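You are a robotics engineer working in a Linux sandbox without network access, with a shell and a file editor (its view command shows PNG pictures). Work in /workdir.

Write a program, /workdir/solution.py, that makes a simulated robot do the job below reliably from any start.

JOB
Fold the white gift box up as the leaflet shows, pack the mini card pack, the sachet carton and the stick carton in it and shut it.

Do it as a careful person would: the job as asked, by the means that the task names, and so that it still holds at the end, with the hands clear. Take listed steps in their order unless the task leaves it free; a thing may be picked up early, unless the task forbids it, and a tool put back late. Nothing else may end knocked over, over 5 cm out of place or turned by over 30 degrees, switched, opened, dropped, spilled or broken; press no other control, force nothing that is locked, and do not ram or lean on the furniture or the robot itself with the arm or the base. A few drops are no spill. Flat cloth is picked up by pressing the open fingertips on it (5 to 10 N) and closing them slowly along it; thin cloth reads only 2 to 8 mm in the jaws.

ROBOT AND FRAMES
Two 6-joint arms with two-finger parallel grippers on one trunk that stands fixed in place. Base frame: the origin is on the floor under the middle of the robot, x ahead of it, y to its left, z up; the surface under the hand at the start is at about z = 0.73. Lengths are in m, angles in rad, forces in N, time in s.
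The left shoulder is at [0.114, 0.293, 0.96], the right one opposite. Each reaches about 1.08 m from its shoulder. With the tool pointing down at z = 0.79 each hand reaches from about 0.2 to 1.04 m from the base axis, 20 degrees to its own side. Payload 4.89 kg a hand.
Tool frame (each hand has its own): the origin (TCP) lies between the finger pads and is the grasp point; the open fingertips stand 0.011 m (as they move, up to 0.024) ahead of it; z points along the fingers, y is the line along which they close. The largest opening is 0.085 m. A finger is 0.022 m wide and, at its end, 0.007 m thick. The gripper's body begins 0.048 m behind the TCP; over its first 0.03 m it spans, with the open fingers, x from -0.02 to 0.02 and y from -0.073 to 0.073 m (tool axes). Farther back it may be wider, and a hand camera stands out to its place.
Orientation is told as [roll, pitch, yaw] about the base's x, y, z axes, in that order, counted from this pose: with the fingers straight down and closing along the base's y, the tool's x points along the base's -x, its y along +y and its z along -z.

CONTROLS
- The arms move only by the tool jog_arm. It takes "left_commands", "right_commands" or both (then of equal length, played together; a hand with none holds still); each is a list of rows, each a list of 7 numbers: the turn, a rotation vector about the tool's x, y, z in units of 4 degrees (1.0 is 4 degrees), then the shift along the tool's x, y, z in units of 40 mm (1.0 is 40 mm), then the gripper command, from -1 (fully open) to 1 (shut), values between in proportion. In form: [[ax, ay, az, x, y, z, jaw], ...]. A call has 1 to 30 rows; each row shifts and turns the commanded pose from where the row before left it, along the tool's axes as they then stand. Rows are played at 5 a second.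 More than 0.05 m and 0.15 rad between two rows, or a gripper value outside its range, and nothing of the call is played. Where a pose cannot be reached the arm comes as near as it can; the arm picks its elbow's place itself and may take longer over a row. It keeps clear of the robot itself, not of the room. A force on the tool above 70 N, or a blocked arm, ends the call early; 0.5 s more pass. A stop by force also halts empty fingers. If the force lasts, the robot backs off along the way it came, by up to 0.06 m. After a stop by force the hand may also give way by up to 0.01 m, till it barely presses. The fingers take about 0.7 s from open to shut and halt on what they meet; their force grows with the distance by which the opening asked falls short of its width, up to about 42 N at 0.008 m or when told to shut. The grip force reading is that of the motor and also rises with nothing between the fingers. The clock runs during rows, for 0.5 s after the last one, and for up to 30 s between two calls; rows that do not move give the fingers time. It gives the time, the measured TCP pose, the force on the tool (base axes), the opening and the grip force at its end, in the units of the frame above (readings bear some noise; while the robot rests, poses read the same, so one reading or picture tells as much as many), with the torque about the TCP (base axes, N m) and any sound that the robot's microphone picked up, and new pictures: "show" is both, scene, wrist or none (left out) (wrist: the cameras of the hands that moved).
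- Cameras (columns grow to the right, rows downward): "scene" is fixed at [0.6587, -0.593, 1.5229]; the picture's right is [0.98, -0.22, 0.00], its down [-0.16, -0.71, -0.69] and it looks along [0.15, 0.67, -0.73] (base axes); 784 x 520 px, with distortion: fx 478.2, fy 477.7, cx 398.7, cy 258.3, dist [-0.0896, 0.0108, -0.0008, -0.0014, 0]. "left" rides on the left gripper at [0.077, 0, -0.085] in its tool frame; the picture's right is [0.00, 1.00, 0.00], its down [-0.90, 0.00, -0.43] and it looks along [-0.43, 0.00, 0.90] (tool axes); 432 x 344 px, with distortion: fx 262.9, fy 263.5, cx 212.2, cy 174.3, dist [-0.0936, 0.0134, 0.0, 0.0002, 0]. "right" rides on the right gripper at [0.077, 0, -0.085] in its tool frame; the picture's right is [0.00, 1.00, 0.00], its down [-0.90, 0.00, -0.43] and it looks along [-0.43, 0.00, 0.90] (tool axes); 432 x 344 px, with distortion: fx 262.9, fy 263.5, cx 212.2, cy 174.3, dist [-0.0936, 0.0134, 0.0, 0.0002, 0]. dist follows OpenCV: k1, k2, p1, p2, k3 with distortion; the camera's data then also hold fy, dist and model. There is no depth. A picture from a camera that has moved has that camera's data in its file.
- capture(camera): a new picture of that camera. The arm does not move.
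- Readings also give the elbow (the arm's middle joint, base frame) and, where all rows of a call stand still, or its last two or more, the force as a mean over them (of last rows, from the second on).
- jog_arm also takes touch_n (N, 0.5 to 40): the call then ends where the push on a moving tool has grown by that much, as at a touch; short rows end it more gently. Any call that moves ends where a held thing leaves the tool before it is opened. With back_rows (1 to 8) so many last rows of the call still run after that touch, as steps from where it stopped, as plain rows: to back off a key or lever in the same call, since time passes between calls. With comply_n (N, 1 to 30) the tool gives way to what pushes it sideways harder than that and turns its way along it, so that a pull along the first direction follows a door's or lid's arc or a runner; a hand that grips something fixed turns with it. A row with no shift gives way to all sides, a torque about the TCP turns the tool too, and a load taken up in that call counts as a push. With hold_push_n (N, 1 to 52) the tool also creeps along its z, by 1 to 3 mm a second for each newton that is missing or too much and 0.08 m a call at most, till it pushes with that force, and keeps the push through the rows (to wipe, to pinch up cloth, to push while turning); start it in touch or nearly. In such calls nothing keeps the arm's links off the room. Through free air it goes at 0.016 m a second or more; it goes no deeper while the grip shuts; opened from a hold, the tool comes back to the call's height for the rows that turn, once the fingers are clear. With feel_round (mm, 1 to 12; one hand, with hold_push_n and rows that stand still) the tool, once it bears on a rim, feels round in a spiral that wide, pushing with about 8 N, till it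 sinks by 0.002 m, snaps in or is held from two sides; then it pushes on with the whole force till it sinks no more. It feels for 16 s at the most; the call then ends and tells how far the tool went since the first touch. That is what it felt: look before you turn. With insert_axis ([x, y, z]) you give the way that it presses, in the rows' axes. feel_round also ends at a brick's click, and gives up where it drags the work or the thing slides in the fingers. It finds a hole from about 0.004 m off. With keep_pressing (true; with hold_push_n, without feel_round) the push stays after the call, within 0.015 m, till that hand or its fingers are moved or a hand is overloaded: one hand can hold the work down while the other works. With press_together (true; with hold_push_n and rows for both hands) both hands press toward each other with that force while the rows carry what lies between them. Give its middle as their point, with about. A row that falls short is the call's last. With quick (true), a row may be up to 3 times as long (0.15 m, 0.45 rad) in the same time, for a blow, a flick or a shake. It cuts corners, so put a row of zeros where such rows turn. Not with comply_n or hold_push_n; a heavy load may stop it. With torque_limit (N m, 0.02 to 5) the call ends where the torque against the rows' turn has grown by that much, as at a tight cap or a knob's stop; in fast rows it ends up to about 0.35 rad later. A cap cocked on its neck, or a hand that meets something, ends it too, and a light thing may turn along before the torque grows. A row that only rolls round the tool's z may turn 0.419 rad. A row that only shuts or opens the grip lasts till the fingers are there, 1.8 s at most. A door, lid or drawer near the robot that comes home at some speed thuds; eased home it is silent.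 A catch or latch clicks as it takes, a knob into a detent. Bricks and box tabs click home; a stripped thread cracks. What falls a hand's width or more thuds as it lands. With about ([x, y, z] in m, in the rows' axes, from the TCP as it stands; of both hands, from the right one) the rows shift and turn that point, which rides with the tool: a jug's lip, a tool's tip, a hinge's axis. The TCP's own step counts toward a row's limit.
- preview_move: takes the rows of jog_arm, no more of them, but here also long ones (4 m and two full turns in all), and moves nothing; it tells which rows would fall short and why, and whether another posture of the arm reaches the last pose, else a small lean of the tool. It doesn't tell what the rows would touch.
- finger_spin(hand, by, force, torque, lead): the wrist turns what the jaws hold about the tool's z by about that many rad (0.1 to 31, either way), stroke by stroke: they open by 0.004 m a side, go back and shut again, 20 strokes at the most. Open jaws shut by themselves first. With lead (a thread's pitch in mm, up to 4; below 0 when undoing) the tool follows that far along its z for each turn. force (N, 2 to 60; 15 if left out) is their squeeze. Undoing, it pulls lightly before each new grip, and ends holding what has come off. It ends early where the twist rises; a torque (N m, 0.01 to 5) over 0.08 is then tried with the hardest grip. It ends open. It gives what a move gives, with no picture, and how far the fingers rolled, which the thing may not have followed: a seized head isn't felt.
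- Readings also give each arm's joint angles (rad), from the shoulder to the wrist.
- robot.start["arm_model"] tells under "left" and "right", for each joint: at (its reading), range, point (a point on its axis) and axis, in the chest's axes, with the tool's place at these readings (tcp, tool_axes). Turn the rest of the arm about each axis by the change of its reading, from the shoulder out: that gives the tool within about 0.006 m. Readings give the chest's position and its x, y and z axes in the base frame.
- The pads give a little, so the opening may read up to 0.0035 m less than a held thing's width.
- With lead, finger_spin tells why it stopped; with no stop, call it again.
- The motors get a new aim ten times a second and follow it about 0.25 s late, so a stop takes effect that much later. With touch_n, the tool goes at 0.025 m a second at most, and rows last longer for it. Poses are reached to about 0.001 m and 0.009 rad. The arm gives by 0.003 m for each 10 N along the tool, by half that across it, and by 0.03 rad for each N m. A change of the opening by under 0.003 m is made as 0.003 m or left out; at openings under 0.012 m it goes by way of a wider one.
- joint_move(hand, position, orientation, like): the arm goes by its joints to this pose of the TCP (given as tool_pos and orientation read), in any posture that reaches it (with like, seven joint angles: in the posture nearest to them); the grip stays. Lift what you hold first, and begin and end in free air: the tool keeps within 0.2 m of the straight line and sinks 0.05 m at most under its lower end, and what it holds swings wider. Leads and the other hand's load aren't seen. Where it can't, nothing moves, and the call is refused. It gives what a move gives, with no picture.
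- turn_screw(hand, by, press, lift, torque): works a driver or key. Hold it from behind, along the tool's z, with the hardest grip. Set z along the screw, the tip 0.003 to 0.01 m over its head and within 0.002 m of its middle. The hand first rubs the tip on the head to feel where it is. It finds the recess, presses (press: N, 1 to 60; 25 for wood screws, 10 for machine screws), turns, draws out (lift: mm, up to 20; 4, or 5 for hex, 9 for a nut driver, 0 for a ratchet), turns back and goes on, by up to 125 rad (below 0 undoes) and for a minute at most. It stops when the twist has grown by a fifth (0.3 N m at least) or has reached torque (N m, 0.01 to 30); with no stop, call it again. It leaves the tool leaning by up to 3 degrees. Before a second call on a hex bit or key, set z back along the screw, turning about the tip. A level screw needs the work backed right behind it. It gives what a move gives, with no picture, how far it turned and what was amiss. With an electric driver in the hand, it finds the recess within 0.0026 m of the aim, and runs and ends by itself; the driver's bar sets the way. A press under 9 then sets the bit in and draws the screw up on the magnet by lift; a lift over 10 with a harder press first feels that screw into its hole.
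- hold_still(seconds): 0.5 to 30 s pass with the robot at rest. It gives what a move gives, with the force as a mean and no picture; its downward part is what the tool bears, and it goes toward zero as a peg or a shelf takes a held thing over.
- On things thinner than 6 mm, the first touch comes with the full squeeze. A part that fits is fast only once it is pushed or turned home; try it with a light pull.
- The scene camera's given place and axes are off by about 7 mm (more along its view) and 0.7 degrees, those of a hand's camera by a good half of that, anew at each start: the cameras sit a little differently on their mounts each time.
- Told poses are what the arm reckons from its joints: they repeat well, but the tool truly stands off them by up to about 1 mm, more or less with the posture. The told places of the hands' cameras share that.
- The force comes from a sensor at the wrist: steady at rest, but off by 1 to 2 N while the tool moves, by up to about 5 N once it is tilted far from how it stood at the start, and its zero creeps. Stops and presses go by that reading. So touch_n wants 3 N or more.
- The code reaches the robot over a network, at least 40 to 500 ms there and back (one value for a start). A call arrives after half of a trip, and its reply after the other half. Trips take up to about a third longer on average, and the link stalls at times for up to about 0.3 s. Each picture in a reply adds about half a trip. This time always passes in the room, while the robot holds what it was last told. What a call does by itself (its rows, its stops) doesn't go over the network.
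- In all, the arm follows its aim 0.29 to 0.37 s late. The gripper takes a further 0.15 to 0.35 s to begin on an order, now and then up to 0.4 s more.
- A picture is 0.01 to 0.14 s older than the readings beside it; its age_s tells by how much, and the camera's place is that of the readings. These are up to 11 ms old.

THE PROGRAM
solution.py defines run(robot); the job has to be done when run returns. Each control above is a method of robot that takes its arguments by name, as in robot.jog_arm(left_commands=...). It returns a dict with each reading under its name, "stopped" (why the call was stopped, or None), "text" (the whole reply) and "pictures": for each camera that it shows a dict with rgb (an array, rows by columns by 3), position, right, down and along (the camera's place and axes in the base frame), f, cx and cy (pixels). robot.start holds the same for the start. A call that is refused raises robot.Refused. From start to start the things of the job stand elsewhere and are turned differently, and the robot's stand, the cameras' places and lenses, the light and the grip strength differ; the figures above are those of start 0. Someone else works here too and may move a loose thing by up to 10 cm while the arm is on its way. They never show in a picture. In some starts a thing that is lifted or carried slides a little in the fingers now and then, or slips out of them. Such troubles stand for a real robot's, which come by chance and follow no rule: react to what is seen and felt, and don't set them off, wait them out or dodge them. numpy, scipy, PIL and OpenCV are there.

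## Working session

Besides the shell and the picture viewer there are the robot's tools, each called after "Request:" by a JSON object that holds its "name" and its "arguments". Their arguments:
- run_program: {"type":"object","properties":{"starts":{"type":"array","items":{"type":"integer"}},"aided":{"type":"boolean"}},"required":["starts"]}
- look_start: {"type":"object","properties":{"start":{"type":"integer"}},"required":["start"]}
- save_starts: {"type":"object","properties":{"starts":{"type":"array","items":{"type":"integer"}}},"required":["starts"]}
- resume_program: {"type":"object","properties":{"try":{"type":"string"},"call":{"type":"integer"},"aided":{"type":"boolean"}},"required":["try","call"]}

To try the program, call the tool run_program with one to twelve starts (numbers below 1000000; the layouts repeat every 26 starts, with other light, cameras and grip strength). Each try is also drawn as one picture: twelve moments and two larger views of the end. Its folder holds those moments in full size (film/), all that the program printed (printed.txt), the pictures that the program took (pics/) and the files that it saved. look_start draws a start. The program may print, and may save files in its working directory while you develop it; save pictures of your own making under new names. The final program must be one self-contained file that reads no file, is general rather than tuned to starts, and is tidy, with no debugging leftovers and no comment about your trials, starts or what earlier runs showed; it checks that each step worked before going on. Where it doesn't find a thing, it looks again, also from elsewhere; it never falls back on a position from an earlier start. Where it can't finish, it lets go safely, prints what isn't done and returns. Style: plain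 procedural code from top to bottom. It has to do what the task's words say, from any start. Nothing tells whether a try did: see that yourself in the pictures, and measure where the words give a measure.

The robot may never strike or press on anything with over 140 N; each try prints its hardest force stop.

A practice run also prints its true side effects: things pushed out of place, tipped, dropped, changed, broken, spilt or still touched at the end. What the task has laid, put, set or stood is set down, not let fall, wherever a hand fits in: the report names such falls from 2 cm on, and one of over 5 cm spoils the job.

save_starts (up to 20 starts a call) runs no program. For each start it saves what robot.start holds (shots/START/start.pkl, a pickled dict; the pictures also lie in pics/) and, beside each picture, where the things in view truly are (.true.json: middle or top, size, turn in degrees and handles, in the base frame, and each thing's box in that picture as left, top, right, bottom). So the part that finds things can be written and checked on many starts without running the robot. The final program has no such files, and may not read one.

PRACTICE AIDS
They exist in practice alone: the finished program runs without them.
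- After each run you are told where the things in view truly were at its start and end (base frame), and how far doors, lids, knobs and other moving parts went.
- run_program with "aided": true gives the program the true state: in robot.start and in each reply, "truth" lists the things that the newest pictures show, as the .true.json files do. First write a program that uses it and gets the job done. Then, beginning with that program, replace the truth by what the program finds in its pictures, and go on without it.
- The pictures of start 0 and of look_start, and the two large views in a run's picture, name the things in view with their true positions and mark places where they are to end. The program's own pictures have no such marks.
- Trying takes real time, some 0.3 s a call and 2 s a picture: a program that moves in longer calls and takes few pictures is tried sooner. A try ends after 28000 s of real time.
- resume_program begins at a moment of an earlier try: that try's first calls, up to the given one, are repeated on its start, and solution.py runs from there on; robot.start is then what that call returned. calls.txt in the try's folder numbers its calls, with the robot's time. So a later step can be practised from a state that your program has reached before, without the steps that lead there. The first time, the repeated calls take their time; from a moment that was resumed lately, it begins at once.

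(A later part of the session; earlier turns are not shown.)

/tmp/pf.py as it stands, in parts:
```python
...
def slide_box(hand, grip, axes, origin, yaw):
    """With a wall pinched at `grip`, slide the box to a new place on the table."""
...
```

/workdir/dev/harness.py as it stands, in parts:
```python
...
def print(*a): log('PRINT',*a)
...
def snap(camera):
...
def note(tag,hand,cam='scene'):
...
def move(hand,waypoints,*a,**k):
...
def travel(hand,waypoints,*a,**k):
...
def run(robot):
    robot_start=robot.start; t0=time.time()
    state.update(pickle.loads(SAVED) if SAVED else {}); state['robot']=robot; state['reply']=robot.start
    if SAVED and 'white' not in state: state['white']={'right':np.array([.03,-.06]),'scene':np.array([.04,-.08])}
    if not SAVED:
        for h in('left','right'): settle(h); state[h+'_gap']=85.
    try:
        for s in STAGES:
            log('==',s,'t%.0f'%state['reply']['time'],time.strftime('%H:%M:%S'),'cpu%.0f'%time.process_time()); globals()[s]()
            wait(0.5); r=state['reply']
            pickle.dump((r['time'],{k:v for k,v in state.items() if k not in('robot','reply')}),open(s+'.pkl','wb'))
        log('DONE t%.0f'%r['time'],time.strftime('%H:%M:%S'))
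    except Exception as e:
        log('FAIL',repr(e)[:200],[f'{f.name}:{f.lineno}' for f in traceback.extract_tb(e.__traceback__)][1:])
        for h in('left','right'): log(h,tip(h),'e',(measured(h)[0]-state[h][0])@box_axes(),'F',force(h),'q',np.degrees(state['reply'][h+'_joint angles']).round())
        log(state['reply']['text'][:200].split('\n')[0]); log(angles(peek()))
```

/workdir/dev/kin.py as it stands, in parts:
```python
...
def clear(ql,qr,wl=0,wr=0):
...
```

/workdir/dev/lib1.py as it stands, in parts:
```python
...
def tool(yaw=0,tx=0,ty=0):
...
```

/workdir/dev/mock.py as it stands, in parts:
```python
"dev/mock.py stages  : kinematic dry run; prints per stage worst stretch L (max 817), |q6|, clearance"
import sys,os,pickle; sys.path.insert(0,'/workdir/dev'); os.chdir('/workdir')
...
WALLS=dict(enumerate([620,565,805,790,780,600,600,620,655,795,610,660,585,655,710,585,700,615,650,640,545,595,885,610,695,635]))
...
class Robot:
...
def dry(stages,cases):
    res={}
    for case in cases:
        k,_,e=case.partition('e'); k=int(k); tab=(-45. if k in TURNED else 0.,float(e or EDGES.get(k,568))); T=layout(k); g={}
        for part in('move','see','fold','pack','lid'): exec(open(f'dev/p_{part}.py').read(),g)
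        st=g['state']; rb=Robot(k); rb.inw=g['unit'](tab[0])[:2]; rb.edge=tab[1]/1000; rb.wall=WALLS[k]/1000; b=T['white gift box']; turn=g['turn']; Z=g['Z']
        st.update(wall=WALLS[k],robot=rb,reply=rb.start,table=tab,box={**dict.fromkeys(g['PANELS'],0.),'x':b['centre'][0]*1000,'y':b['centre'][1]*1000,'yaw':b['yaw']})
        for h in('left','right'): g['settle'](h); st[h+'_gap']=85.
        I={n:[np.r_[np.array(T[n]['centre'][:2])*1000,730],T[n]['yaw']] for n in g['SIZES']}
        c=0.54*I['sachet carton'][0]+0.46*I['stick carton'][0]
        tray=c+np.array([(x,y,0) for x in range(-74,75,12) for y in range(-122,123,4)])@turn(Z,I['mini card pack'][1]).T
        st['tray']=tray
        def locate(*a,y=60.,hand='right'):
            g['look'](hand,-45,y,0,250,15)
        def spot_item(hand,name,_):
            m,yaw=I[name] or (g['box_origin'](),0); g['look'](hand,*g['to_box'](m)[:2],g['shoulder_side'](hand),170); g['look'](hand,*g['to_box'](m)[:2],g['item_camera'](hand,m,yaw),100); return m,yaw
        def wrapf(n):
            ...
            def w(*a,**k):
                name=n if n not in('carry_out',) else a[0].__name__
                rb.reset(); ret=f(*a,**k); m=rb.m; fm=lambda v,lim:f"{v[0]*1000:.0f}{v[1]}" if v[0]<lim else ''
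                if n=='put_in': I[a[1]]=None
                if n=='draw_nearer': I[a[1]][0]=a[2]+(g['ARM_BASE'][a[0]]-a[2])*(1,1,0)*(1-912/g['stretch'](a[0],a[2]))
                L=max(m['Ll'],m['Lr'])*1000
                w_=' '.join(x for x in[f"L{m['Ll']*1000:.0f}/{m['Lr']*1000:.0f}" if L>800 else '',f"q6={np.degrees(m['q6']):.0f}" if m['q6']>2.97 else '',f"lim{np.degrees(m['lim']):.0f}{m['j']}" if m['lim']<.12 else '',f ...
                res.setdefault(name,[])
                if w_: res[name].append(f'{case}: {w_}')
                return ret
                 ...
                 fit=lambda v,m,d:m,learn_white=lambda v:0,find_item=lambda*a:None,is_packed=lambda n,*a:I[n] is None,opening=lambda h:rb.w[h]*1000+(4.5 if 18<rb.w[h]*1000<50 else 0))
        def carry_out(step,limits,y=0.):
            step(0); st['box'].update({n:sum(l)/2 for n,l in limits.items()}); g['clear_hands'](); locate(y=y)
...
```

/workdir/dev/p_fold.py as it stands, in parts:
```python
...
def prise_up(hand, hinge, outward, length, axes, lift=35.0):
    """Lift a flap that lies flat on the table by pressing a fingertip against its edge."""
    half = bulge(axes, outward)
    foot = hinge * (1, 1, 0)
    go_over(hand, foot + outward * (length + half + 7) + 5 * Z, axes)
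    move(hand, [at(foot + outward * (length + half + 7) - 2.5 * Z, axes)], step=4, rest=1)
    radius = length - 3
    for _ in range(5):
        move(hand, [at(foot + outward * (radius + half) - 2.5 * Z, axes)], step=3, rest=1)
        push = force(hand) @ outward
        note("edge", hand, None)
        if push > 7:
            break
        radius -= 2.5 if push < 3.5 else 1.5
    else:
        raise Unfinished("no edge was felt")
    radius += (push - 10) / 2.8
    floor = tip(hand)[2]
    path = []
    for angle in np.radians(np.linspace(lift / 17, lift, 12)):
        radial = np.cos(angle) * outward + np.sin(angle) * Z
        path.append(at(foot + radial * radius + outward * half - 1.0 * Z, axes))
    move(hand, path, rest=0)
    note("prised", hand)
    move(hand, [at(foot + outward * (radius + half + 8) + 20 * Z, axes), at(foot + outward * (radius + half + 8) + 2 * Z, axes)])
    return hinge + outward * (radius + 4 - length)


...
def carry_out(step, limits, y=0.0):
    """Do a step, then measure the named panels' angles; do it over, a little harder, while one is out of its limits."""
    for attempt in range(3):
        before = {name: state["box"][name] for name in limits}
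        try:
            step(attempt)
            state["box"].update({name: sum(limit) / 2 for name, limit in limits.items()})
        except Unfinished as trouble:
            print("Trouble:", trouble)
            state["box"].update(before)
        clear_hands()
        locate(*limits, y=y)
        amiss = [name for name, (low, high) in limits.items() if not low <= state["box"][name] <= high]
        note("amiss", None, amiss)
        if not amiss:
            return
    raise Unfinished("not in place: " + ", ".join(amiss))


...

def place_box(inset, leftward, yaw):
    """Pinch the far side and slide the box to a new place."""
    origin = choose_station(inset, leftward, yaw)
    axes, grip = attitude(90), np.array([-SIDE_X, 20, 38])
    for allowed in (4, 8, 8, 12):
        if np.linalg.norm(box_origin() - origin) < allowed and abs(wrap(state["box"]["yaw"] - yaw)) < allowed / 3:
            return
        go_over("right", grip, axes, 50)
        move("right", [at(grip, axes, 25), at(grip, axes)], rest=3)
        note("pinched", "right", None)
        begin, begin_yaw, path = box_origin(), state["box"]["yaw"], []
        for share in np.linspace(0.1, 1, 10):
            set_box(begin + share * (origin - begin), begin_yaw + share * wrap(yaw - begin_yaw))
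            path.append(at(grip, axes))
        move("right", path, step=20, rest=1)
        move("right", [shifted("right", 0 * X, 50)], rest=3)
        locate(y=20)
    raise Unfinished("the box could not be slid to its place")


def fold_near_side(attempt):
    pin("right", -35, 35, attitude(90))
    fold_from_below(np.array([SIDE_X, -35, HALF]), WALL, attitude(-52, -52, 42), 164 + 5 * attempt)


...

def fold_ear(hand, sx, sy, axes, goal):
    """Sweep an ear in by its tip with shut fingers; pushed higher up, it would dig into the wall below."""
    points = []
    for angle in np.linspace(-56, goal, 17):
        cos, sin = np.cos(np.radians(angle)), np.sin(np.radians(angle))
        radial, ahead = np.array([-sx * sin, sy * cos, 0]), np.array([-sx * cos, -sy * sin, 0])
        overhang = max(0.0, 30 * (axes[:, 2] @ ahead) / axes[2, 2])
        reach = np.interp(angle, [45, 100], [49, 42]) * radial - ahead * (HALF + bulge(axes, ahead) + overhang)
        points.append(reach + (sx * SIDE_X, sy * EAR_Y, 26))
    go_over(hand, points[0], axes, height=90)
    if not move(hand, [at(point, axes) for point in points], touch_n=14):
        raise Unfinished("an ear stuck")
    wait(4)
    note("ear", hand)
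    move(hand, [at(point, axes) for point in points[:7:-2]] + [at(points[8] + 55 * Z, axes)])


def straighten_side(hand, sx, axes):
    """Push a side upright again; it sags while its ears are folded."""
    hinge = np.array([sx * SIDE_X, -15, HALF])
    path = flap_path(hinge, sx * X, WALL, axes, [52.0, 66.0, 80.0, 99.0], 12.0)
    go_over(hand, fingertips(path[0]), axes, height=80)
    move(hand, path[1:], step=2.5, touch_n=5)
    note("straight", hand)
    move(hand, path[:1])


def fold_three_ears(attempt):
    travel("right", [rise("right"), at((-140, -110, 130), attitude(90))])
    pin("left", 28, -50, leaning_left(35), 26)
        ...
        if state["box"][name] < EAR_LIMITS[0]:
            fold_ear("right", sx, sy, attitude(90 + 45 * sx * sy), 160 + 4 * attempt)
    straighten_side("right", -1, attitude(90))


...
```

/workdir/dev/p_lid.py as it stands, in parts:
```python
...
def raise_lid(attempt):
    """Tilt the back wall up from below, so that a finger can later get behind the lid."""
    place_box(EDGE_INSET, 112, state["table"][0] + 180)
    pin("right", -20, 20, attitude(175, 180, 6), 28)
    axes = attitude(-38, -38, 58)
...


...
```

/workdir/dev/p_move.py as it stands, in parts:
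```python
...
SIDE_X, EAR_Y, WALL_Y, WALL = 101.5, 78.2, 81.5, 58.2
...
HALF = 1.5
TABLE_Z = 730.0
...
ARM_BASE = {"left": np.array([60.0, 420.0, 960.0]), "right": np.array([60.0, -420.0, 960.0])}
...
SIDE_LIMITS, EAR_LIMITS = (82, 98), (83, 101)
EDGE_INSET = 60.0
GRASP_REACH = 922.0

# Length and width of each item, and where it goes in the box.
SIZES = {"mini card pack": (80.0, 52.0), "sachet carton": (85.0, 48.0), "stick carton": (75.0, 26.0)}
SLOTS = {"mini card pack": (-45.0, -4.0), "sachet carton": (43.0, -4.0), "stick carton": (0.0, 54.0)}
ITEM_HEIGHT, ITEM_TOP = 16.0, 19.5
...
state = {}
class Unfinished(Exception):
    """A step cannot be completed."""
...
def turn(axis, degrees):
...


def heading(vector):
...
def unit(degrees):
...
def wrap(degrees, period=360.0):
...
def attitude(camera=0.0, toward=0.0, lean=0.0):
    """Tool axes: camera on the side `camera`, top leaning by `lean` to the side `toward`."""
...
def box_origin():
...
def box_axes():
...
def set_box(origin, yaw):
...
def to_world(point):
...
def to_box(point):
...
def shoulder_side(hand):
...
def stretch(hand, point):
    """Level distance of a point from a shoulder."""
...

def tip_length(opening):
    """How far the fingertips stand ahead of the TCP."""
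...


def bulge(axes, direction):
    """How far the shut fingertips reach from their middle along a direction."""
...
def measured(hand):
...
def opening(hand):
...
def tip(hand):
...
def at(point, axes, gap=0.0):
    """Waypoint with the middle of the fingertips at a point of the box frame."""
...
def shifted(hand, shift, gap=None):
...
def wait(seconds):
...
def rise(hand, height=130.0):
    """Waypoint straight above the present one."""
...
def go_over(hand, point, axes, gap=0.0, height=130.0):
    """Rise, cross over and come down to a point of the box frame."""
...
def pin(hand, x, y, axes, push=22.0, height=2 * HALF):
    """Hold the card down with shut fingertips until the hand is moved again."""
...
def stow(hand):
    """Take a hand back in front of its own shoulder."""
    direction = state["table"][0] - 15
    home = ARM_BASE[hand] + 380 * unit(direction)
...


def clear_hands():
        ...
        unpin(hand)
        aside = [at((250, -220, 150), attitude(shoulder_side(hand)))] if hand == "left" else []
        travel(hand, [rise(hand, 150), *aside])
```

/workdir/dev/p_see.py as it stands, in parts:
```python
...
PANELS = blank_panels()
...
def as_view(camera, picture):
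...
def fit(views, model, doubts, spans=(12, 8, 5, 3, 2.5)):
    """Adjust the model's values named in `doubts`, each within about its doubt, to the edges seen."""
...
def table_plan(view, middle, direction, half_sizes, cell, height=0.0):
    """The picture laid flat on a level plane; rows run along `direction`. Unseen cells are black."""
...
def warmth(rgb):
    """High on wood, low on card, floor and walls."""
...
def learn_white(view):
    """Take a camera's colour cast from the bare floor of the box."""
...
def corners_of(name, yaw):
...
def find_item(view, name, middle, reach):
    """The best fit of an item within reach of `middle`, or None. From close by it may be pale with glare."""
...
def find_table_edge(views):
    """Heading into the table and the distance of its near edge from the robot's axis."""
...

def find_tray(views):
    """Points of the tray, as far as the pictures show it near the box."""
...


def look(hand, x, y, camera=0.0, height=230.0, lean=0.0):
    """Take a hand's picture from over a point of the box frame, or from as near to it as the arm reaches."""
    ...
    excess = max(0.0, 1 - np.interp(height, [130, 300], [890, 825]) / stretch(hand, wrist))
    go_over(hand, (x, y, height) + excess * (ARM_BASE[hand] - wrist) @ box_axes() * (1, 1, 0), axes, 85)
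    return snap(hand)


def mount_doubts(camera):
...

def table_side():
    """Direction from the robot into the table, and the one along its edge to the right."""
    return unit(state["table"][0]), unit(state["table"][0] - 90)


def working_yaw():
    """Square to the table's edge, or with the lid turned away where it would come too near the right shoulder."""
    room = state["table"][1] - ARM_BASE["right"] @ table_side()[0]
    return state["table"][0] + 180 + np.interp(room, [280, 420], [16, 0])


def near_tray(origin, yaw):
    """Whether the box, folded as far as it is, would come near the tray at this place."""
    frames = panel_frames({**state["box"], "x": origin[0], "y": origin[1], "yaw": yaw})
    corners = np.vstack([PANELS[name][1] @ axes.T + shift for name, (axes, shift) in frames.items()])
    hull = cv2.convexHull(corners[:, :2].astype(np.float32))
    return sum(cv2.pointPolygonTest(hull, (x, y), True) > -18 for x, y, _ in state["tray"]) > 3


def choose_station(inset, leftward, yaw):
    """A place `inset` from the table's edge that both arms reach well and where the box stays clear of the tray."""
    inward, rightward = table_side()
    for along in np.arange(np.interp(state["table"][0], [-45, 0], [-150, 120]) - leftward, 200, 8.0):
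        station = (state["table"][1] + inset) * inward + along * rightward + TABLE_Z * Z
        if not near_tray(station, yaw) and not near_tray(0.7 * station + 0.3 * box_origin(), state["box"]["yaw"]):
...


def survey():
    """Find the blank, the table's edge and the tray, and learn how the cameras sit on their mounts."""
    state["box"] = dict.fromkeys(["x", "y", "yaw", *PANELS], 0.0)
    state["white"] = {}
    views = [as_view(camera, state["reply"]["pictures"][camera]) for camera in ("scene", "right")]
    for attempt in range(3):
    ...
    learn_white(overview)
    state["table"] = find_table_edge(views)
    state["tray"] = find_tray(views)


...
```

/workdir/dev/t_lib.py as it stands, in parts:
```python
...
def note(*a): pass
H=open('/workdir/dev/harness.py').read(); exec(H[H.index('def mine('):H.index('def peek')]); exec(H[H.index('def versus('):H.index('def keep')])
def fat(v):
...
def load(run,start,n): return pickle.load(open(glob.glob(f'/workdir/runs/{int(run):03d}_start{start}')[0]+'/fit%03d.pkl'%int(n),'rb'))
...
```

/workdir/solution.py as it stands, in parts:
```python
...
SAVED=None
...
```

Request:
{"name": "resume_program", "arguments": {"try": "047_start31", "call": 52, "aided": true}}

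```text
start 31: the program ran to its end; ended at 230 s after 43 calls; force stops 0; side effects: gift box is still touched; gift box right side is still touched; picture: runs/049_start31/film.png
truly, at the start (base frame, m): white gift box middle [0.778, -0.005, 0.731], turned 180.0 degrees; mini card pack middle [0.794, 0.345, 0.742], turned -166.0 degrees; white gift box inside top [0.778, -0.006, 0.733], turned 180.0 degrees; sachet carton middle [0.814, 0.267, 0.742], turned -167.0 degrees; stick carton middle [0.777, 0.41, 0.742], turned -165.0 degrees; white gift box right back ear middle [0.647, -0.112, 0.731], turned to 0.0 degrees (shut 90.0, open 0.0); white gift box right side middle [0.647, -0.005, 0.731], turned to 0.0 degrees (shut 90.0, open 0.0); white gift box back wall middle [0.778, -0.115, 0.731], turned to -0.0 degrees (shut 90.0, open 0.0); white gift box right lid wing middle [0.658, -0.224, 0.731], turned to 0.0 degrees (shut 90.0, open 0.0); white gift box right front ear middle [0.648, 0.103, 0.731], turned to -0.0 degrees (shut 90.0, open 0.0); white gift box lid middle [0.778, -0.221, 0.731], turned to 0.0 degrees (shut 90.0, open 0.0); white gift box front wall middle [0.778, 0.106, 0.731], turned to -0.0 degrees (shut 90.0, open 0.0); gift tray middle [0.797, 0.333, 0.736], turned -166.0 degrees; white gift box wall top middle [0.778, 0.139, 0.731], turned to -0.0 degrees (shut 90.0, open 0.0); white gift box left back ear middle [0.908, -0.112, 0.731], turned to 0.0 degrees (shut 90.0, open 0.0); white gift box left side middle [0.909, -0.005, 0.731], turned to 0.0 degrees (shut 90.0, open 0.0)
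truly, at the end (base frame, m): white gift box middle [0.635, -0.121, 0.731], turned 180.0 degrees; mini card pack middle [0.794, 0.345, 0.742], turned -166.0 degrees; white gift box inside top [0.635, -0.123, 0.733], turned 180.0 degrees; sachet carton middle [0.814, 0.267, 0.742], turned -167.0 degrees; stick carton middle [0.777, 0.41, 0.742], turned -165.0 degrees; white gift box front wall middle [0.636, -0.011, 0.731], turned to 0.1 degrees (shut 90.0, open 0.0); white gift box left back ear middle [0.713, -0.201, 0.765], turned to 88.7 degrees (shut 90.0, open 0.0); white gift box right front ear middle [0.52, -0.014, 0.758], turned to -17.7 degrees (shut 90.0, open 0.0); white gift box right side middle [0.528, -0.121, 0.76], turned to 78.3 degrees (shut 90.0, open 0.0); white gift box wall top middle [0.636, 0.022, 0.732], turned to 0.2 degrees (shut 90.0, open 0.0); white gift box back wall middle [0.635, -0.232, 0.732], turned to 0.0 degrees (shut 90.0, open 0.0); white gift box left front ear middle [0.714, -0.043, 0.765], turned to 89.1 degrees (shut 90.0, open 0.0); white gift box inner wall middle [0.636, 0.054, 0.732], turned to -0.0 degrees (shut 90.0, open 0.0); white gift box left lid wing middle [0.753, -0.342, 0.732], turned to 0.1 degrees (shut 90.0, open 0.0); white gift box left side middle [0.742, -0.122, 0.76], turned to 79.3 degrees (shut 90.0, open 0.0); white gift box lid middle [0.634, -0.338, 0.732], turned to -0.0 degrees (shut 90.0, open 0.0)
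truly, parts that move: white gift box right back ear turns from 90 (shut) to 0 (open) degrees: 0 at the start, -17.7 to 0 on the way, -17.6 at the end; white gift box right side turns from 90 (shut) to 0 (open) degrees: 0 at the start, 0 to 87.5 on the way, 78.3 at the end; white gift box back wall turns from 90 (shut) to 0 (open) degrees: -0 at the start, -0 to -0 on the way, 0 at the end; white gift box right lid wing turns from 90 (shut) to 0 (open) degrees: 0 at the start, 0 to 0 on the way, 0 at the end; white gift box right front ear turns from 90 (shut) to 0 (open) degrees: -0 at the start, -17.7 to -0 on the way, -17.7 at the end; white gift box lid turns from 90 (shut) to 0 (open) degrees: 0 at the start, 0 to 0 on the way, -0 at the end; white gift box front wall turns from 90 (shut) to 0 (open) degrees: -0 at the start, -0 to 0.1 on the way, 0.1 at the end; white gift box wall top turns from 90 (shut) to 0 (open) degrees: -0 at the start, -0 to 0.2 on the way, 0.2 at the end
```

```bash
cd /workdir; dev/last 1 | sed 's/ n[fb]e:-18//g; s/ ns:78//'
```

```text
#### runs/049_start31
== probe t154 05:20:31 cpu0
pin l t168 [27 -50 8] e [0 0 0] F [7 -6 28] w0.0 
0 [-150 -95 25] F [0 0 0] 0.1 ffe:-14 ns:79 fs:86 fbe:-14
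12 [-105 -129 24] F [-1.4 -0.4 0.6] 0.0 ffe:12 ns:79 fs:88 fbe:-14
25 [-91 -128 24] F [-1 -1.3 -0.5] 0.0 ffe:23 ns:79 fs:93 fbe:-14
38 [-79 -122 24] F [-2.9 -1 0] -0.1 ffe:37 ns:79 fs:93 fbe:-14
52 [-70 -116 24] F [-0.9 -1.3 -0.7] -0.1 ffe:51 ns:79 fs:92 fbe:-14
79 [-61 -100 25] F [-1 -2 -0.5] -0.1 ffe:78 ns:79 fs:91 fbe:-14
106 [-58 -81 25] F [-1 -1.8 -0.2] 0.0 ffe:104 ns:79 fs:89 fbe:-14
160 [-74 -44 26] F [0 -1.7 -0.5] 0.1 ffe:153 fs:80 ns:79 fbe:-14
end [-70 -115 79] F [-0.1 -1 -0.5] -0.1 ffe:89 ns:79 fs:80 fbe:-14
0 [-150 94 14] F [0 0 0] -0.1 fbe:-14 ns:79 fs:80 ffe:89
12 [-103 129 14] F [-0.6 0.4 -0.1] -0.1 fbe:14 ns:79 ffe:89 fs:83
25 [-90 127 14] F [-1.2 -0 -0.1] -0.1 fbe:27 ns:79 ffe:89 fs:87
38 [-77 122 14] F [-1.2 0.8 0.5] -0.1 fbe:41 ns:79 ffe:89 fs:89
52 [-68 115 14] F [-1.2 1.2 -0.8] -0.1 fbe:54 ns:79 ffe:89 fs:90
79 [-60 100 18] F [-0.2 1.2 -0.1] -0.1 fbe:79 ns:79 fs:88 ffe:89
106 [-57 81 22] F [-0.5 0.1 0.2] -0.1 fbe:105 ns:79 fs:85 ffe:89
160 [-73 44 26] F [0.5 -0.4 0.7] -0.1 fbe:152 fs:79 ffe:89
end [-68 115 69] F [-0.4 0.2 -0.1] 0.0 fbe:89 ffe:89 fs:79
DONE t230 05:21:23
```

```bash
cd /workdir; rm dev/extra.py
python - <<'E'
import re
def sub(path,old,new,n=1):
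    s=open(path).read(); assert s.count(old)>=1,(path,old); open(path,'w').write(s.replace(old,new,n))
M,S,F,P,L=[f'dev/p_{x}.py' for x in('move','see','fold','pack','lid')]
# ---- move
sub(M,'''def tip_length(opening):''','''def table_side():
    """Direction from the robot into the table, and the one along its edge to the right."""
    return unit(state["inward"]), unit(state["inward"] - 90)


def wall_lean(hand, point, axes):
    """Degrees that the left hand must lean to the right for its wrist to stay short of the table's left end."""
    wrist = to_world(point - 253 * axes[:, 2])
    slant = np.radians(heading(wrist - ARM_BASE[hand]) - state["inward"]) + np.arcsin(min(1.0, 134 / stretch(hand, wrist)))
    extent = 194 * np.cos(slant) - 60 * np.sin(slant) - wrist @ table_side()[1]
    return max(0.0, extent + 6 - state["left end"]) / 3.5 if hand == "left" else 0.0


def off_wall(hand, point, axes):
    """The turn, in the box frame, that gives a hand that lean."""
    return turn(table_side()[0] @ box_axes(), wall_lean(hand, point, axes))


def tip_length(opening):''')
sub(M,'''            row = re.search(r"row (\\d+)", why)
            if "left the tool" in why and not carrying:
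                done = first + (int(row.group(1)) - 1 if row else 0)
                return move(hand, poses[min(done, len(poses) - 1):], step * 1.01, rest, **options)
            return False
''','''            if "left the tool" not in why:
                return False
            if carrying:
                raise Unfinished("the item slipped out of the fingers")
            row = re.search(r"row (\\d+)", why)
            done = first + (int(row.group(1)) - 1 if row else 0)
            return move(hand, poses[min(done, len(poses) - 1):], step * 1.01, rest, **options)
''')
sub(M,'direction = state["table"][0] - 15','direction = state["inward"] - 15')
sub(M,'''        aside = [at((250, -220, 150), attitude(shoulder_side(hand)))] if hand == "left" else []
        travel(hand, [rise(hand, 150), *aside])''','''        point, axes = np.array([250, -220, 150]), attitude(shoulder_side(hand))
        aside = [at(point, off_wall(hand, point, axes) @ axes)] if hand == "left" else []
        travel(hand, [rise(hand, 150), *aside])''')
# ---- see
sub(S,'''def table_side():
    """Direction from the robot into the table, and the one along its edge to the right."""
    return unit(state["table"][0]), unit(state["table"][0] - 90)


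''','')
sub(S,'''def find_tray(views):''','''def find_table_end(views):
    """How far to the left the wood reaches; a wall may stand right behind it."""
    inward, rightward = table_side()
    middle = (state["edge"] + 250) * inward + (box_origin() @ rightward - 700) * rightward
    levels = []
    for view in views:
        rgb, points = table_plan(view, middle, state["inward"] + 90, (500, 230), 4.0)
        wood = np.clip(warmth(rgb) - np.percentile(warmth(view["rgb"]), 10), 0, 0.2)
        levels.append([np.percentile(row[seen], 75) if seen.sum() > 30 else 0.0 for row, seen in zip(wood, rgb.min(2) > 20)])
    level = np.max(levels, 0)
    beyond = np.maximum.accumulate(level[::-1])[::-1]
    return -points[np.argmax(level[:-4] - beyond[4:]) + 2, 0] @ rightward


def find_tray(views):''')
sub(S,'''    go_over(hand, (x, y, height) + excess * (ARM_BASE[hand] - wrist) @ box_axes() * (1, 1, 0), axes, 85)
''','''    foot = (x, y, 0) + excess * (ARM_BASE[hand] - wrist) @ box_axes() * (1, 1, 0)
    aside = off_wall(hand, foot, axes)
    go_over(hand, foot + height * aside @ Z, aside @ axes, 85)
''')
sub(S,'''    room = state["table"][1] - ARM_BASE["right"] @ table_side()[0]
    return state["table"][0] + 180 + np.interp(room, [280, 420], [16, 0])''','''    room = state["edge"] - ARM_BASE["right"] @ table_side()[0]
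    return state["inward"] + 180 + np.interp(room, [280, 420], [16, 0])''')
sub(S,'''    for along in np.arange(np.interp(state["table"][0], [-45, 0], [-150, 120]) - leftward, 200, 8.0):
        station = (state["table"][1] + inset) * inward + along * rightward + TABLE_Z * Z''','''    best = max(np.interp(state["inward"], [-45, 0], [-150, 120]), ELBOW_ROOM - state["left end"]) - leftward
    for along in best + np.arange(0, 300, 8.0):
        station = (state["edge"] + inset) * inward + along * rightward + TABLE_Z * Z''')
sub(S,'''    state["table"] = find_table_edge(views)
''','''    state["inward"], state["edge"] = find_table_edge(views)
    state["left end"] = find_table_end([overview, views[-1]])
    note("end", None, [state["left end"]])
''')
sub(S,'''    state["box"] = dict.fromkeys(["x", "y", "yaw", *PANELS], 0.0)
    state["white"] = {}
''','')
sub(M,'EDGE_INSET = 60.0\n','EDGE_INSET = 60.0\nELBOW_ROOM = 525.0\n')
# ---- fold
s=open(F).read()
a=s.index('def place_box('); b=s.index('def fold_near_side')
s=s[:a]+s[b:]
s=s.replace('''def carry_out(step''','''def slide_box(allowed):
    """Unless the box is within `allowed` of its station, pinch the far side and slide it there."""
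    origin, yaw = state["station"]
    axes, grip = attitude(90), np.array([-SIDE_X, 20, 38])
    for allowed in (allowed, 8, 8, 12):
        if np.linalg.norm(box_origin() - origin) < allowed and abs(wrap(state["box"]["yaw"] - yaw)) < allowed / 3:
            return
        go_over("right", grip, axes, 50)
        move("right", [at(grip, axes, 25), at(grip, axes)], rest=3)
        note("pinched", "right", None)
        begin, begin_yaw, path = box_origin(), state["box"]["yaw"], []
        for share in np.linspace(0.1, 1, 10):
            set_box(begin + share * (origin - begin), begin_yaw + share * wrap(yaw - begin_yaw))
            path.append(at(grip, axes))
        move("right", path, step=20, rest=1)
        move("right", [shifted("right", 0 * X, 50)], rest=3)
        locate(y=20)
    raise Unfinished("the box could not be slid to its place")


def place_box(inset, leftward, yaw):
    state["station"] = choose_station(inset, leftward, yaw), yaw
    slide_box(4)


def carry_out(step''')
s=s.replace('''        before = {name: state["box"][name] for name in limits}
        try:''','''        if state["station"]:
            slide_box(10)
        before = {name: state["box"][name] for name in limits}
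        try:''')
a=s.index('def fold_ear('); b=s.index('def straighten_side')
s=s[:a]+'''def fold_ear(hand, sx, sy, axes, goal, lean=0.0):
    """Sweep an ear in with shut fingers that at first lean back; pushed high up, it would dig into the wall below."""
    poses = []
    for angle in np.linspace(-56, goal, 17):
        cos, sin = np.cos(np.radians(angle)), np.sin(np.radians(angle))
        radial, ahead = np.array([-sx * sin, sy * cos, 0]), np.array([-sx * cos, -sy * sin, 0])
        back = np.interp(angle, [65, 120], [lean, 0])
        leaned = turn(unit(heading((sx, sy)) + 90), back) @ axes
        overhang = max(0.0, 30 * (leaned[:, 2] @ ahead) / leaned[2, 2])
        reach = np.interp(angle, [45, 100], [49, 42]) * radial - ahead * (HALF + bulge(leaned, ahead) + overhang)
        poses.append((reach + (sx * SIDE_X, sy * EAR_Y, 26 - 0.4 * back), leaned))
    go_over(hand, *poses[0], height=90)
    if not move(hand, [at(*pose) for pose in poses], touch_n=14):
        raise Unfinished("an ear stuck")
    wait(4)
    note("ear", hand)
    move(hand, [at(*pose) for pose in poses[:7:-2]] + [at(poses[8][0] + 60 * Z, poses[8][1])])


'''+s[b:]
s=s.replace('''            fold_ear("right", sx, sy, attitude(90 + 45 * sx * sy), 160 + 4 * attempt)''','''            room = stretch("right", to_world((150 * sx, 100 * sy, 0)))
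            lean = np.interp(room, [340, 490, 800, 920], [0, 28, 28, 0])
            fold_ear("right", sx, sy, attitude(90 + 45 * sx * sy), 160 + 4 * attempt, lean)''')
s=s.replace('    floor = tip(hand)[2]\n','').replace('move(hand, path, rest=0)','move(hand, path)')
open(F,'w').write(s)
s=open(L).read()
s=s.replace('''    place_box(EDGE_INSET, 112, state["table"][0] + 180)
    pin("right", -20''','''    slide_box(5)
    pin("right", -20''').replace('state["table"][0]','state["inward"]')
s=s.replace('''    place_box(122, 112, state["inward"] + 180)
''','''    place_box(122, 112, state["inward"] + 180)
    state["station"] = None
''')
open(L,'w').write(s)
H='dev/harness.py'
sub(H,'''    if not SAVED:
''','''    if SAVED and 'table' in state: state['inward'],state['edge']=state['table']; state.setdefault('left end',795.); state.setdefault('station',None)
    if not SAVED:
        state.update(box=dict.fromkeys(["x", "y", "yaw", *PANELS], 0.0), white={}, station=None)
''')
E
grep -n 'state\["table"\]' dev/p_*.py
```

```text
(no output)
```

```bash
cd /workdir; cat > dev/p_pack.py <<'E'
# ---------------------------------------------------------------- packing

def item_camera(hand, middle, yaw, period=180.0):
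    """Of the headings along an item, the one nearest to the shoulder, in the box frame."""
    toward = heading(ARM_BASE[hand] - middle)
    return toward + wrap(yaw - toward, period) - state["box"]["yaw"]


def rough_place(hand, name):
    """Where an item's colour shows in a wide view, from the fixed camera or else from the hand."""
    for outlook in (None, (-150, -260), (0, 0), (-260, -60)):
        view = look(hand, *outlook, shoulder_side(hand), 300) if outlook else snap("scene")
        found = find_item(view, name, box_origin(), 700)
        if found and found[2] < 16:
            return found[0]
    raise Unfinished(f"the {name} was not found")


def spot_item(hand, name, middle):
    """Middle and heading of an item, measured from close above it; `middle` is where it was last seen."""
    fits, height = [], 170
    for swing in (0, 0, 0, 35, 35, -35, -35, 0):
        found = find_item(look(hand, *to_box(middle)[:2], shoulder_side(hand) + swing, height), name, middle, 130)
        if not found or found[2] > 16:
            middle, height = rough_place(hand, name), 170
            continue
        beyond = stretch(hand, found[0]) > GRASP_REACH
        if beyond or (height < 170 and np.linalg.norm(found[0] - middle) < 12):
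            fits.append(found)
            if found[2] < 2.5:
                break
        middle, height = found[0], 150 if beyond else 100
    if not fits:
        raise Unfinished(f"the {name} could not be measured")
    return min(fits, key=lambda one: one[2])[:2]


def needed_pull(hand, middle):
    """The way, in the box frame, that an item has to come before the hand can grasp it."""
    inward = (ARM_BASE[hand] - middle) * (1, 1, 0) / stretch(hand, middle)
    too_far = max(0.0, stretch(hand, middle) - GRASP_REACH)
    too_left = max(0.0, 3.5 * (wall_lean(hand, to_box(middle), attitude()) - 9))
    return (too_far * inward + too_left * table_side()[1]) @ box_axes()


def draw_nearer(hand, name, middle, yaw):
    """Hook a fingertip behind an item that lies too far off to grasp, and draw it closer."""
    way = needed_pull(hand, middle)
    side = heading(way) + wrap(yaw - state["box"]["yaw"] - heading(way), 90.0)
    toward = heading(ARM_BASE[hand] - middle) - state["box"]["yaw"]
    half = (corners_of(name, yaw) @ box_axes() @ unit(side)).max()
    lean = np.clip((stretch(hand, middle) + half - 870) / 4.6, 0, 42)
    axes = attitude(toward + wrap(side + 90 - toward, 180.0), toward, lean)
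    axes = off_wall(hand, to_box(middle) - (half + 18) * unit(side), axes) @ axes
    start = to_box(middle) - (half + bulge(axes, unit(side)) + 9) * unit(side) + (7 + bulge(axes, Z)) * Z
    pull = 9 + (np.linalg.norm(way) + 10) / np.cos(np.radians(heading(way) - side))
    go_over(hand, start + 25 * Z, axes, height=90)
    if move(hand, [at(start, axes)], step=5, touch_n=6):
        move(hand, [at(start + pull * unit(side), axes)], step=10)
        move(hand, [shifted(hand, 8 * (Z - unit(side)))])
    travel(hand, [rise(hand, 60)])
    note("drawn", hand, None)


def nudge(hand, middle):
    """Drag an item under a fingertip, away from the box's wall, so that the fingers can get around it."""
    point = to_box(middle)
    inside = abs(point[0]) < SIDE_X and abs(point[1]) < WALL_Y
    way = heading(-point if inside else point * Y - 60 * X)
    axes = attitude(item_camera(hand, middle, way + state["box"]["yaw"]), way, 15 * inside)
    go_over(hand, point + 85 * Z, axes)
    move(hand, [at(point + 12 * Z, axes)], step=4, touch_n=4)
    move(hand, [shifted(hand, 35 * unit(way) - 2 * Z)], step=5, touch_n=12)
    travel(hand, [rise(hand, 90)])
    note("nudged", hand, None)


def grasp(hand, name, middle, yaw):
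    """Take an item across its width; gives the place and axes of the tool."""
    width = SIZES[name][1]
    toward = heading(ARM_BASE[hand] - middle) - state["box"]["yaw"]
    axes = attitude(item_camera(hand, middle, yaw), toward, max(0.0, (stretch(hand, middle) - 905) / 4.6))
    axes = off_wall(hand, to_box(middle), axes) @ axes
    place, axes, _ = at(to_box(middle) + (7.5 + bulge(axes, Z) + 0.3 * width * abs(axes[2, 1])) * Z, axes, width)
    travel(hand, [(place + 85 * Z, axes, width + 14)])
    if not move(hand, [(place, axes, width + 14)], step=5, touch_n=6):
        place = state[hand][0] + 2 * Z
        if tip(hand)[2] > ITEM_TOP + 5:
            raise Unfinished(f"the fingers met something beside the {name}")
    move(hand, [(place, axes, width - 5)], rest=4)
    note("grasp", hand, None)
    if abs(opening(hand) - width + 0.5) > 2.5:
        raise Unfinished(f"the {name} is not in the fingers")
    return place, axes


def carry(hand, place, axes):
    """Carry the held item above the box's walls and lower it onto a place; tells whether it got down."""
    gap = state[hand + "_gap"]
    if not move(hand, [rise(hand, 78), (place + 73 * Z, axes, gap)], step=25, rest=1, carrying=True):
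        return False
    for _ in range(2):
        move(hand, [(place - 2 * Z, axes, gap)], step=4, carrying=True, touch_n=6)
        if measured(hand)[0][2] < place[2] + 8:
            break
    return measured(hand)[0][2] < place[2] + 8 + ITEM_HEIGHT


def put_in(hand, name, middle, yaw):
    """Set an item down in its place in the box, or else back where it lay."""
    place, axes = grasp(hand, name, middle, yaw)
    level = attitude(0, 0, -np.degrees(np.arcsin(axes[2, 0])))
    if not carry(hand, *at((*SLOTS[name], 7.0 + bulge(level, Z)), level, SIZES[name][1])[:2]):
        carry(hand, place, axes)
        raise Unfinished(f"something is in the way of the {name}")
    note("set", hand, None)


def is_packed(name, middle, yaw):
    """In the box, clear of where the wings and the flap come down."""
    x, y, _ = to_box(middle + corners_of(name, yaw)).T
    return np.abs(x).max() < 93 and -64 < y.min() and y.max() < 77


def pack_item(hand, name, middle):
    tried = []
    for _ in range(12):
        locate(y=20, hand=hand)
        middle, yaw = spot_item(hand, name, middle)
        if is_packed(name, middle, yaw):
            return
        try:
            if needed_pull(hand, middle).any():
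                draw_nearer(hand, name, middle, yaw)
            elif sum(np.linalg.norm(middle - spot) < 12 for spot in tried) > 1:
                tried.clear()
                nudge(hand, middle)
            else:
                tried.append(middle)
                put_in(hand, name, middle, yaw)
        except Unfinished as trouble:
            print("Trouble:", trouble)
        middle = to_world(tip(hand) * (1, 1, 0))
        move(hand, [shifted(hand, 0 * Z, SIZES[name][1] + 8)], rest=3)
    raise Unfinished(f"the {name} could not be packed")


def pack():
    places = {name: rough_place("right", name) for name in SIZES}
    hand = min(ARM_BASE, key=lambda name: stretch(name, places["mini card pack"]) + stretch(name, box_origin()))
    stow("left" if hand == "right" else "right")
    if hand == "left":
        views = [look(hand, 0, 20, camera, height) for camera, height in ((0, 230), (-70, 150))]
        state["box"] = fit(views, state["box"], mount_doubts(hand))
        learn_white(views[0])
        note("survey", None, views)
    for name in sorted(SIZES, key=lambda name: stretch(hand, places[name])):
        pack_item(hand, name, places[name])
    if hand == "left":
        stow(hand)
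E
python - <<'E'
s=open('dev/mock.py').read()
import re
s=re.sub(r"WALLS=.*\n","WALLS=dict(enumerate([595,545,795,795,795,595,595,645,645,795,595,645,595,645,695,595,695,595,645,645,545,595,895,595,695,645]))\n",s,1)
s=s.replace("rb.wall=WALLS[k]/1000;","rb.wall=WALLS[k]/1000+.01;").replace("fm(m['wall'],.025)","fm(m['wall'],.014)")
s=s.replace("st.update(wall=WALLS[k],robot=rb,reply=rb.start,table=tab,","st.update({'left end':WALLS[k]},station=None,robot=rb,reply=rb.start,inward=tab[0],edge=tab[1],")
s=s.replace("g['look'](hand,*g['to_box'](m)[:2],g['item_camera'](hand,m,yaw),100)","g['look'](hand,*g['to_box'](m)[:2],g['shoulder_side'](hand),100 if g['stretch'](hand,m)<922 else 150)")
s=s.replace("I[a[1]][0]=a[2]+(g['ARM_BASE'][a[0]]-a[2])*(1,1,0)*(1-912/g['stretch'](a[0],a[2]))","v=g['box_axes']()@g['needed_pull'](a[0],a[2]); I[a[1]][0]=a[2]+v*(1+10/np.linalg.norm(v)); res.setdefault('hook',[]).append(f'{case}:{np.linalg.norm(v):.0f}')")
s=s.replace("fm(m['c'],.035)","fm(m['c'],.024)")
open('dev/mock.py','w').write(s)
E
dev/mk2 0,1,2,3,4,5,6,7,8,9,10,11,12 13,14,15,16,17,18,19,20,21,22,23,24,25 | grep -v "^time" | cut -c1-700
cat > dev/t_wall.py <<'E'
exec(open('dev/t_lib.py').read())
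TURNED=(1,2,3,4,9,20,22); W=[595,545,795,795,795,595,595,645,645,795,595,645,595,645,695,595,695,595,645,645,545,595,895,595,695,645]
for f in sorted(glob.glob('runs/04[2-9]*/fit001.pkl')):
    r=pickle.load(open(f,'rb'))
    if r[0]!='survey': continue
    _,vs,b=r; s=int(f.split('start')[1].split('/')[0])%26; state.update(box=b,inward=-45 if s in TURNED else 0,edge=568); print(s,round(find_table_end([fat(vs[-1])])-W[s]),end=' | ')
print()
for s in range(26):
    d=pickle.load(open(f'shots/{s}/start.pkl','rb')); v=as_view('scene',d['pictures']['scene']); t=[t for f in glob.glob(f'shots/{s}/pics/*true.json') for t in json.load(open(f))['things'] if t['name']=='white gift box'][0]
    state.update(box={'x':t['centre'][0]*1000,'y':t['centre'][1]*1000},inward=-45 if s in TURNED else 0,edge=568); print(s,round(find_table_end([v])-W[s]),end=' | ')
E
python dev/t_wall.py
```

```text
s 0:100/120 | 0:100/120 | 0:100/120 | 0:60.0/120 | 0:60.0/8 | 0:122/8 | 1:100/12 | 1:100/12 | 1:60.0/-20 | 1:114.11606333571171/-12 | 1:60.0/-20 | 1:60.0/-132 | 1:122/-92 | 2:100/-150 | 2:100/-150 | 2:60.0/-150 | 2:60.0/-262 | 2:122/-262 | 3:100/-150 | 3:100/-150 | 3:60.0/-150 | 3:60.0/-262 | 3:122/-262 | 4:100/-150 | 4:100/-150 | 4:60.0/-150 | 4:60.0/-262 | 4:122/-262 | 5:100/120 | 5:100/120 | 5:60.0/120 | 5:60.0/8 | 5:122/8 | 6:100/120 | 6:100/120 | 6:60.0/120 | 6:60.0/8 | 6:122/8 | 7:100/120 | 7:100/120 | 7:100/120 | 7:60.0/120 | 7:60.0/8 | 7:122/8 | 8:100/120 | 8:100/120 | 8:60.0/120 | 8:60.0/8 | 8:122/8 | 9:100/-150 | 9:100/-150 | 9:60.0/-150 | 9:60.0/-262 | 9:122/-262 | 10:100/120 | 10
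drag_to_edge 5: 5Wdrag_to_edge
fold_far_side 5: 5Wfold_far_side | 8: L556/818 lim-2r2
fold_three_ears 0: L483/828 lim-2r2 | 5: L483/828 lim-2r2 | 6: L483/828 lim-2r2 | 7: L523/823 lim-2r2 | 8: L523/823 lim-2r2 | 10: L483/828 lim-2r2 | 11: L483/828 lim-2r2 | 12: L483/828 lim-2r2
put_in 2: L0/805 | 2: L0/805 | 3: L0/805 | 4: L0/805 | 4: L0/805 | 9: L0/805 | 9: L0/805 | 10: L805/0 | 12: L802/0
hook 0:0 | 2:14 | 2:80 | 3:25 | 4:18 | 4:96 | 9:10 | 9:61
draw_nearer 4: L0/807
s 13:100/120 | 13:100/120 | 13:100/120 | 13:60.0/120 | 13:60.0/8 | 13:122/8 | 14:100/120 | 14:100/120 | 14:100/120 | 14:60.0/120 | 14:60.0/8 | 14:122/8 | 15:100/120 | 15:100/120 | 15:100/120 | 15:60.0/120 | 15:60.0/8 | 15:122/8 | 16:100/120 | 16:100/120 | 16:100/120 | 16:60.0/120 | 16:60.0/8 | 16:122/8 | 17:100/120 | 17:100/120 | 17:100/120 | 17:60.0/120 | 17:60.0/8 | 17:122/8 | 18:100/120 | 18:100/120 | 18:100/120 | 18:60.0/120 | 18:60.0/8 | 18:122/8 | 19:100/120 | 19:100/120 | 19:100/120 | 19:60.0/120 | 19:60.0/8 | 19:122/8 | 20:100/4 | 20:100/4 | 20:60.0/12 | 20:173.46945884401092/-12 | 20:60.0/12 | 20:60.0/-124 | 20:122/-124 | 21:100/120 | 21:100/120 | 21:60.0/120 | 21:60.0/8 | 21:122/8 
drag_to_edge 20: 9Wdrag_to_edge | 23: 10Wdrag_to_edge
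fold_far_side 20: 9Wfold_far_side | 23: 10Wpin
fold_near_side 20: -3lw2P
fold_three_ears 13: L483/828 lim-2r2 | 14: L483/828 lim-2r2 | 15: L483/828 lim-2r2 | 16: L483/828 lim-2r2 | 17: L483/828 lim-2r2 | 18: L483/828 lim-2r2 | 19: L483/828 lim-2r2 | 21: L483/828 lim-2r2 | 23: L483/828 lim-2r2 | 24: L483/828 lim-2r2 | 25: L483/828 lim-2r2
lock_front 20: 4lw2P
fold_near_wing 20: 19link-upper
raise_lid 20: -1lw2P
put_in 15: L803/0 | 22: L0/805 | 22: L0/805
close_lid 20: 2Wclear_hands
hook 14:2 | 17:4 | 18:3 | 22:30 | 22:103 | 23:11
draw_nearer 22: L0/809
20 228 | 22 7 | 7 0 | 1 -2 | 2 3 | 3 -2 | 5 3 | 6 1 | 8 -1 | 9 5 | 14 -1 | 
0 22 | 1 26 | 2 10 | 3 -5 | 4 -14 | 5 0 | 6 1 | 7 -24 | 8 6 | 9 1 | 10 14 | 11 10 | 12 -10 | 13 9 | 14 18 | 15 -9 | 16 181 | 17 13 | 18 3 | 19 -9 | 20 -4 | 21 0 | 22 -10 | 23 13 | 24 -1 | 25 -12 | <stdin>:3: DeprecationWarning: 'count' is passed as positional argument
```

```bash
cd /workdir; cat > dev/ed.py <<'E'
M,S,F,P,L=[f'/workdir/dev/p_{x}.py' for x in('move','see','fold','pack','lid')]; H='/workdir/dev/harness.py'; K='/workdir/dev/mock.py'
def sub(path,old,new,n=1):
    s=open(path).read(); assert s.count(old)>=1,(path,old); open(path,'w').write(s.replace(old,new,n))
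E
python - <<'E'
exec(open('dev/ed.py').read())
sub(S,'''        wood = np.clip(warmth(rgb) - np.percentile(warmth(view["rgb"]), 10), 0, 0.2)
        levels.append([np.percentile(row[seen], 75) if seen.sum() > 30 else 0.0 for row, seen in zip(wood, rgb.min(2) > 20)])
    level = np.max(levels, 0)
    beyond = np.maximum.accumulate(level[::-1])[::-1]
    return -points[np.argmax(level[:-4] - beyond[4:]) + 2, 0] @ rightward
''','''        levels.append([np.percentile(row[seen], 75) if seen.sum() > 30 else np.nan
                       for row, seen in zip(warmth(rgb), rgb.min(2) > 20)])
    level = np.fmax.reduce(levels)
    drops = level[:-4] - np.fmax.accumulate(level[::-1])[::-1][4:]
    return -points[np.argmax(np.nan_to_num(drops, nan=0.04)) + 2, 0] @ rightward
''')
sub(F,'back = np.interp(angle, [65, 120], [lean, 0])','back = lean * np.interp(angle, [-56, 10, 65, 120], [0.5, 1, 1, 0])')
sub(P,'def needed_pull(hand, middle):','def needed_pull(hand, name, middle):')
sub(P,'attitude()) - 9))','attitude()) - 470 / SIZES[name][1]))')
sub(P,'needed_pull(hand, middle)','needed_pull(hand, name, middle)',9)
sub(K,"g['needed_pull'](a[0],a[2])","g['needed_pull'](*a[:3])")
sub(L,'place_box(122, 112,','place_box(122, 85,')
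E
dev/mk2 0,1,2,3,4,5,6,7,8,9,10,11,12 13,14,15,16,17,18,19,20,21,22,23,24,25 | grep -v "^time\|^s " | cut -c1-400;  python dev/t_wall.py
```

```text
drag_to_edge 5: 5Wdrag_to_edge
fold_far_side 5: 5Wfold_far_side | 8: L556/818 lim-2r2
put_in 2: L0/805 | 2: L0/805 | 3: L0/805 | 4: L0/805 | 4: L0/805 | 9: L0/805 | 9: L0/805 | 10: L805/0 | 12: L802/0
hook 2:14 | 2:80 | 3:25 | 4:18 | 4:96 | 9:10 | 9:61
draw_nearer 4: L0/807
drag_to_edge 20: 9Wdrag_to_edge | 23: 10Wdrag_to_edge
fold_far_side 20: 9Wfold_far_side | 23: 10Wpin
fold_near_side 20: -3lw2P
lock_front 20: 4lw2P
fold_near_wing 20: 19link-upper
raise_lid 20: -1lw2P
put_in 15: L803/0 | 22: L0/805 | 22: L0/805
hook 17:2 | 22:30 | 22:103
draw_nearer 22: L0/809
20 0 | 22 3 | 7 -4 | 1 -2 | 2 -1 | 3 -6 | 5 -1 | 6 1 | 8 -1 | 9 1 | 14 -1 | 
0 18 | 1 22 | 2 6 | 3 -5 | 4 -14 | 5 0 | 6 -3 | 7 -24 | 8 6 | 9 -3 | 10 10 | 11 10 | 12 -14 | 13 5 | 14 18 | 15 -9 | 16 -3 | 17 13 | 18 7 | 19 -9 | 20 -8 | 21 -4 | 22 -10 | 23 13 | 24 -1 | 25 -12 | 
```

```bash
cd /workdir; dev/mk $(cat dev/ALL) v=0
```

```text
(no output)
```

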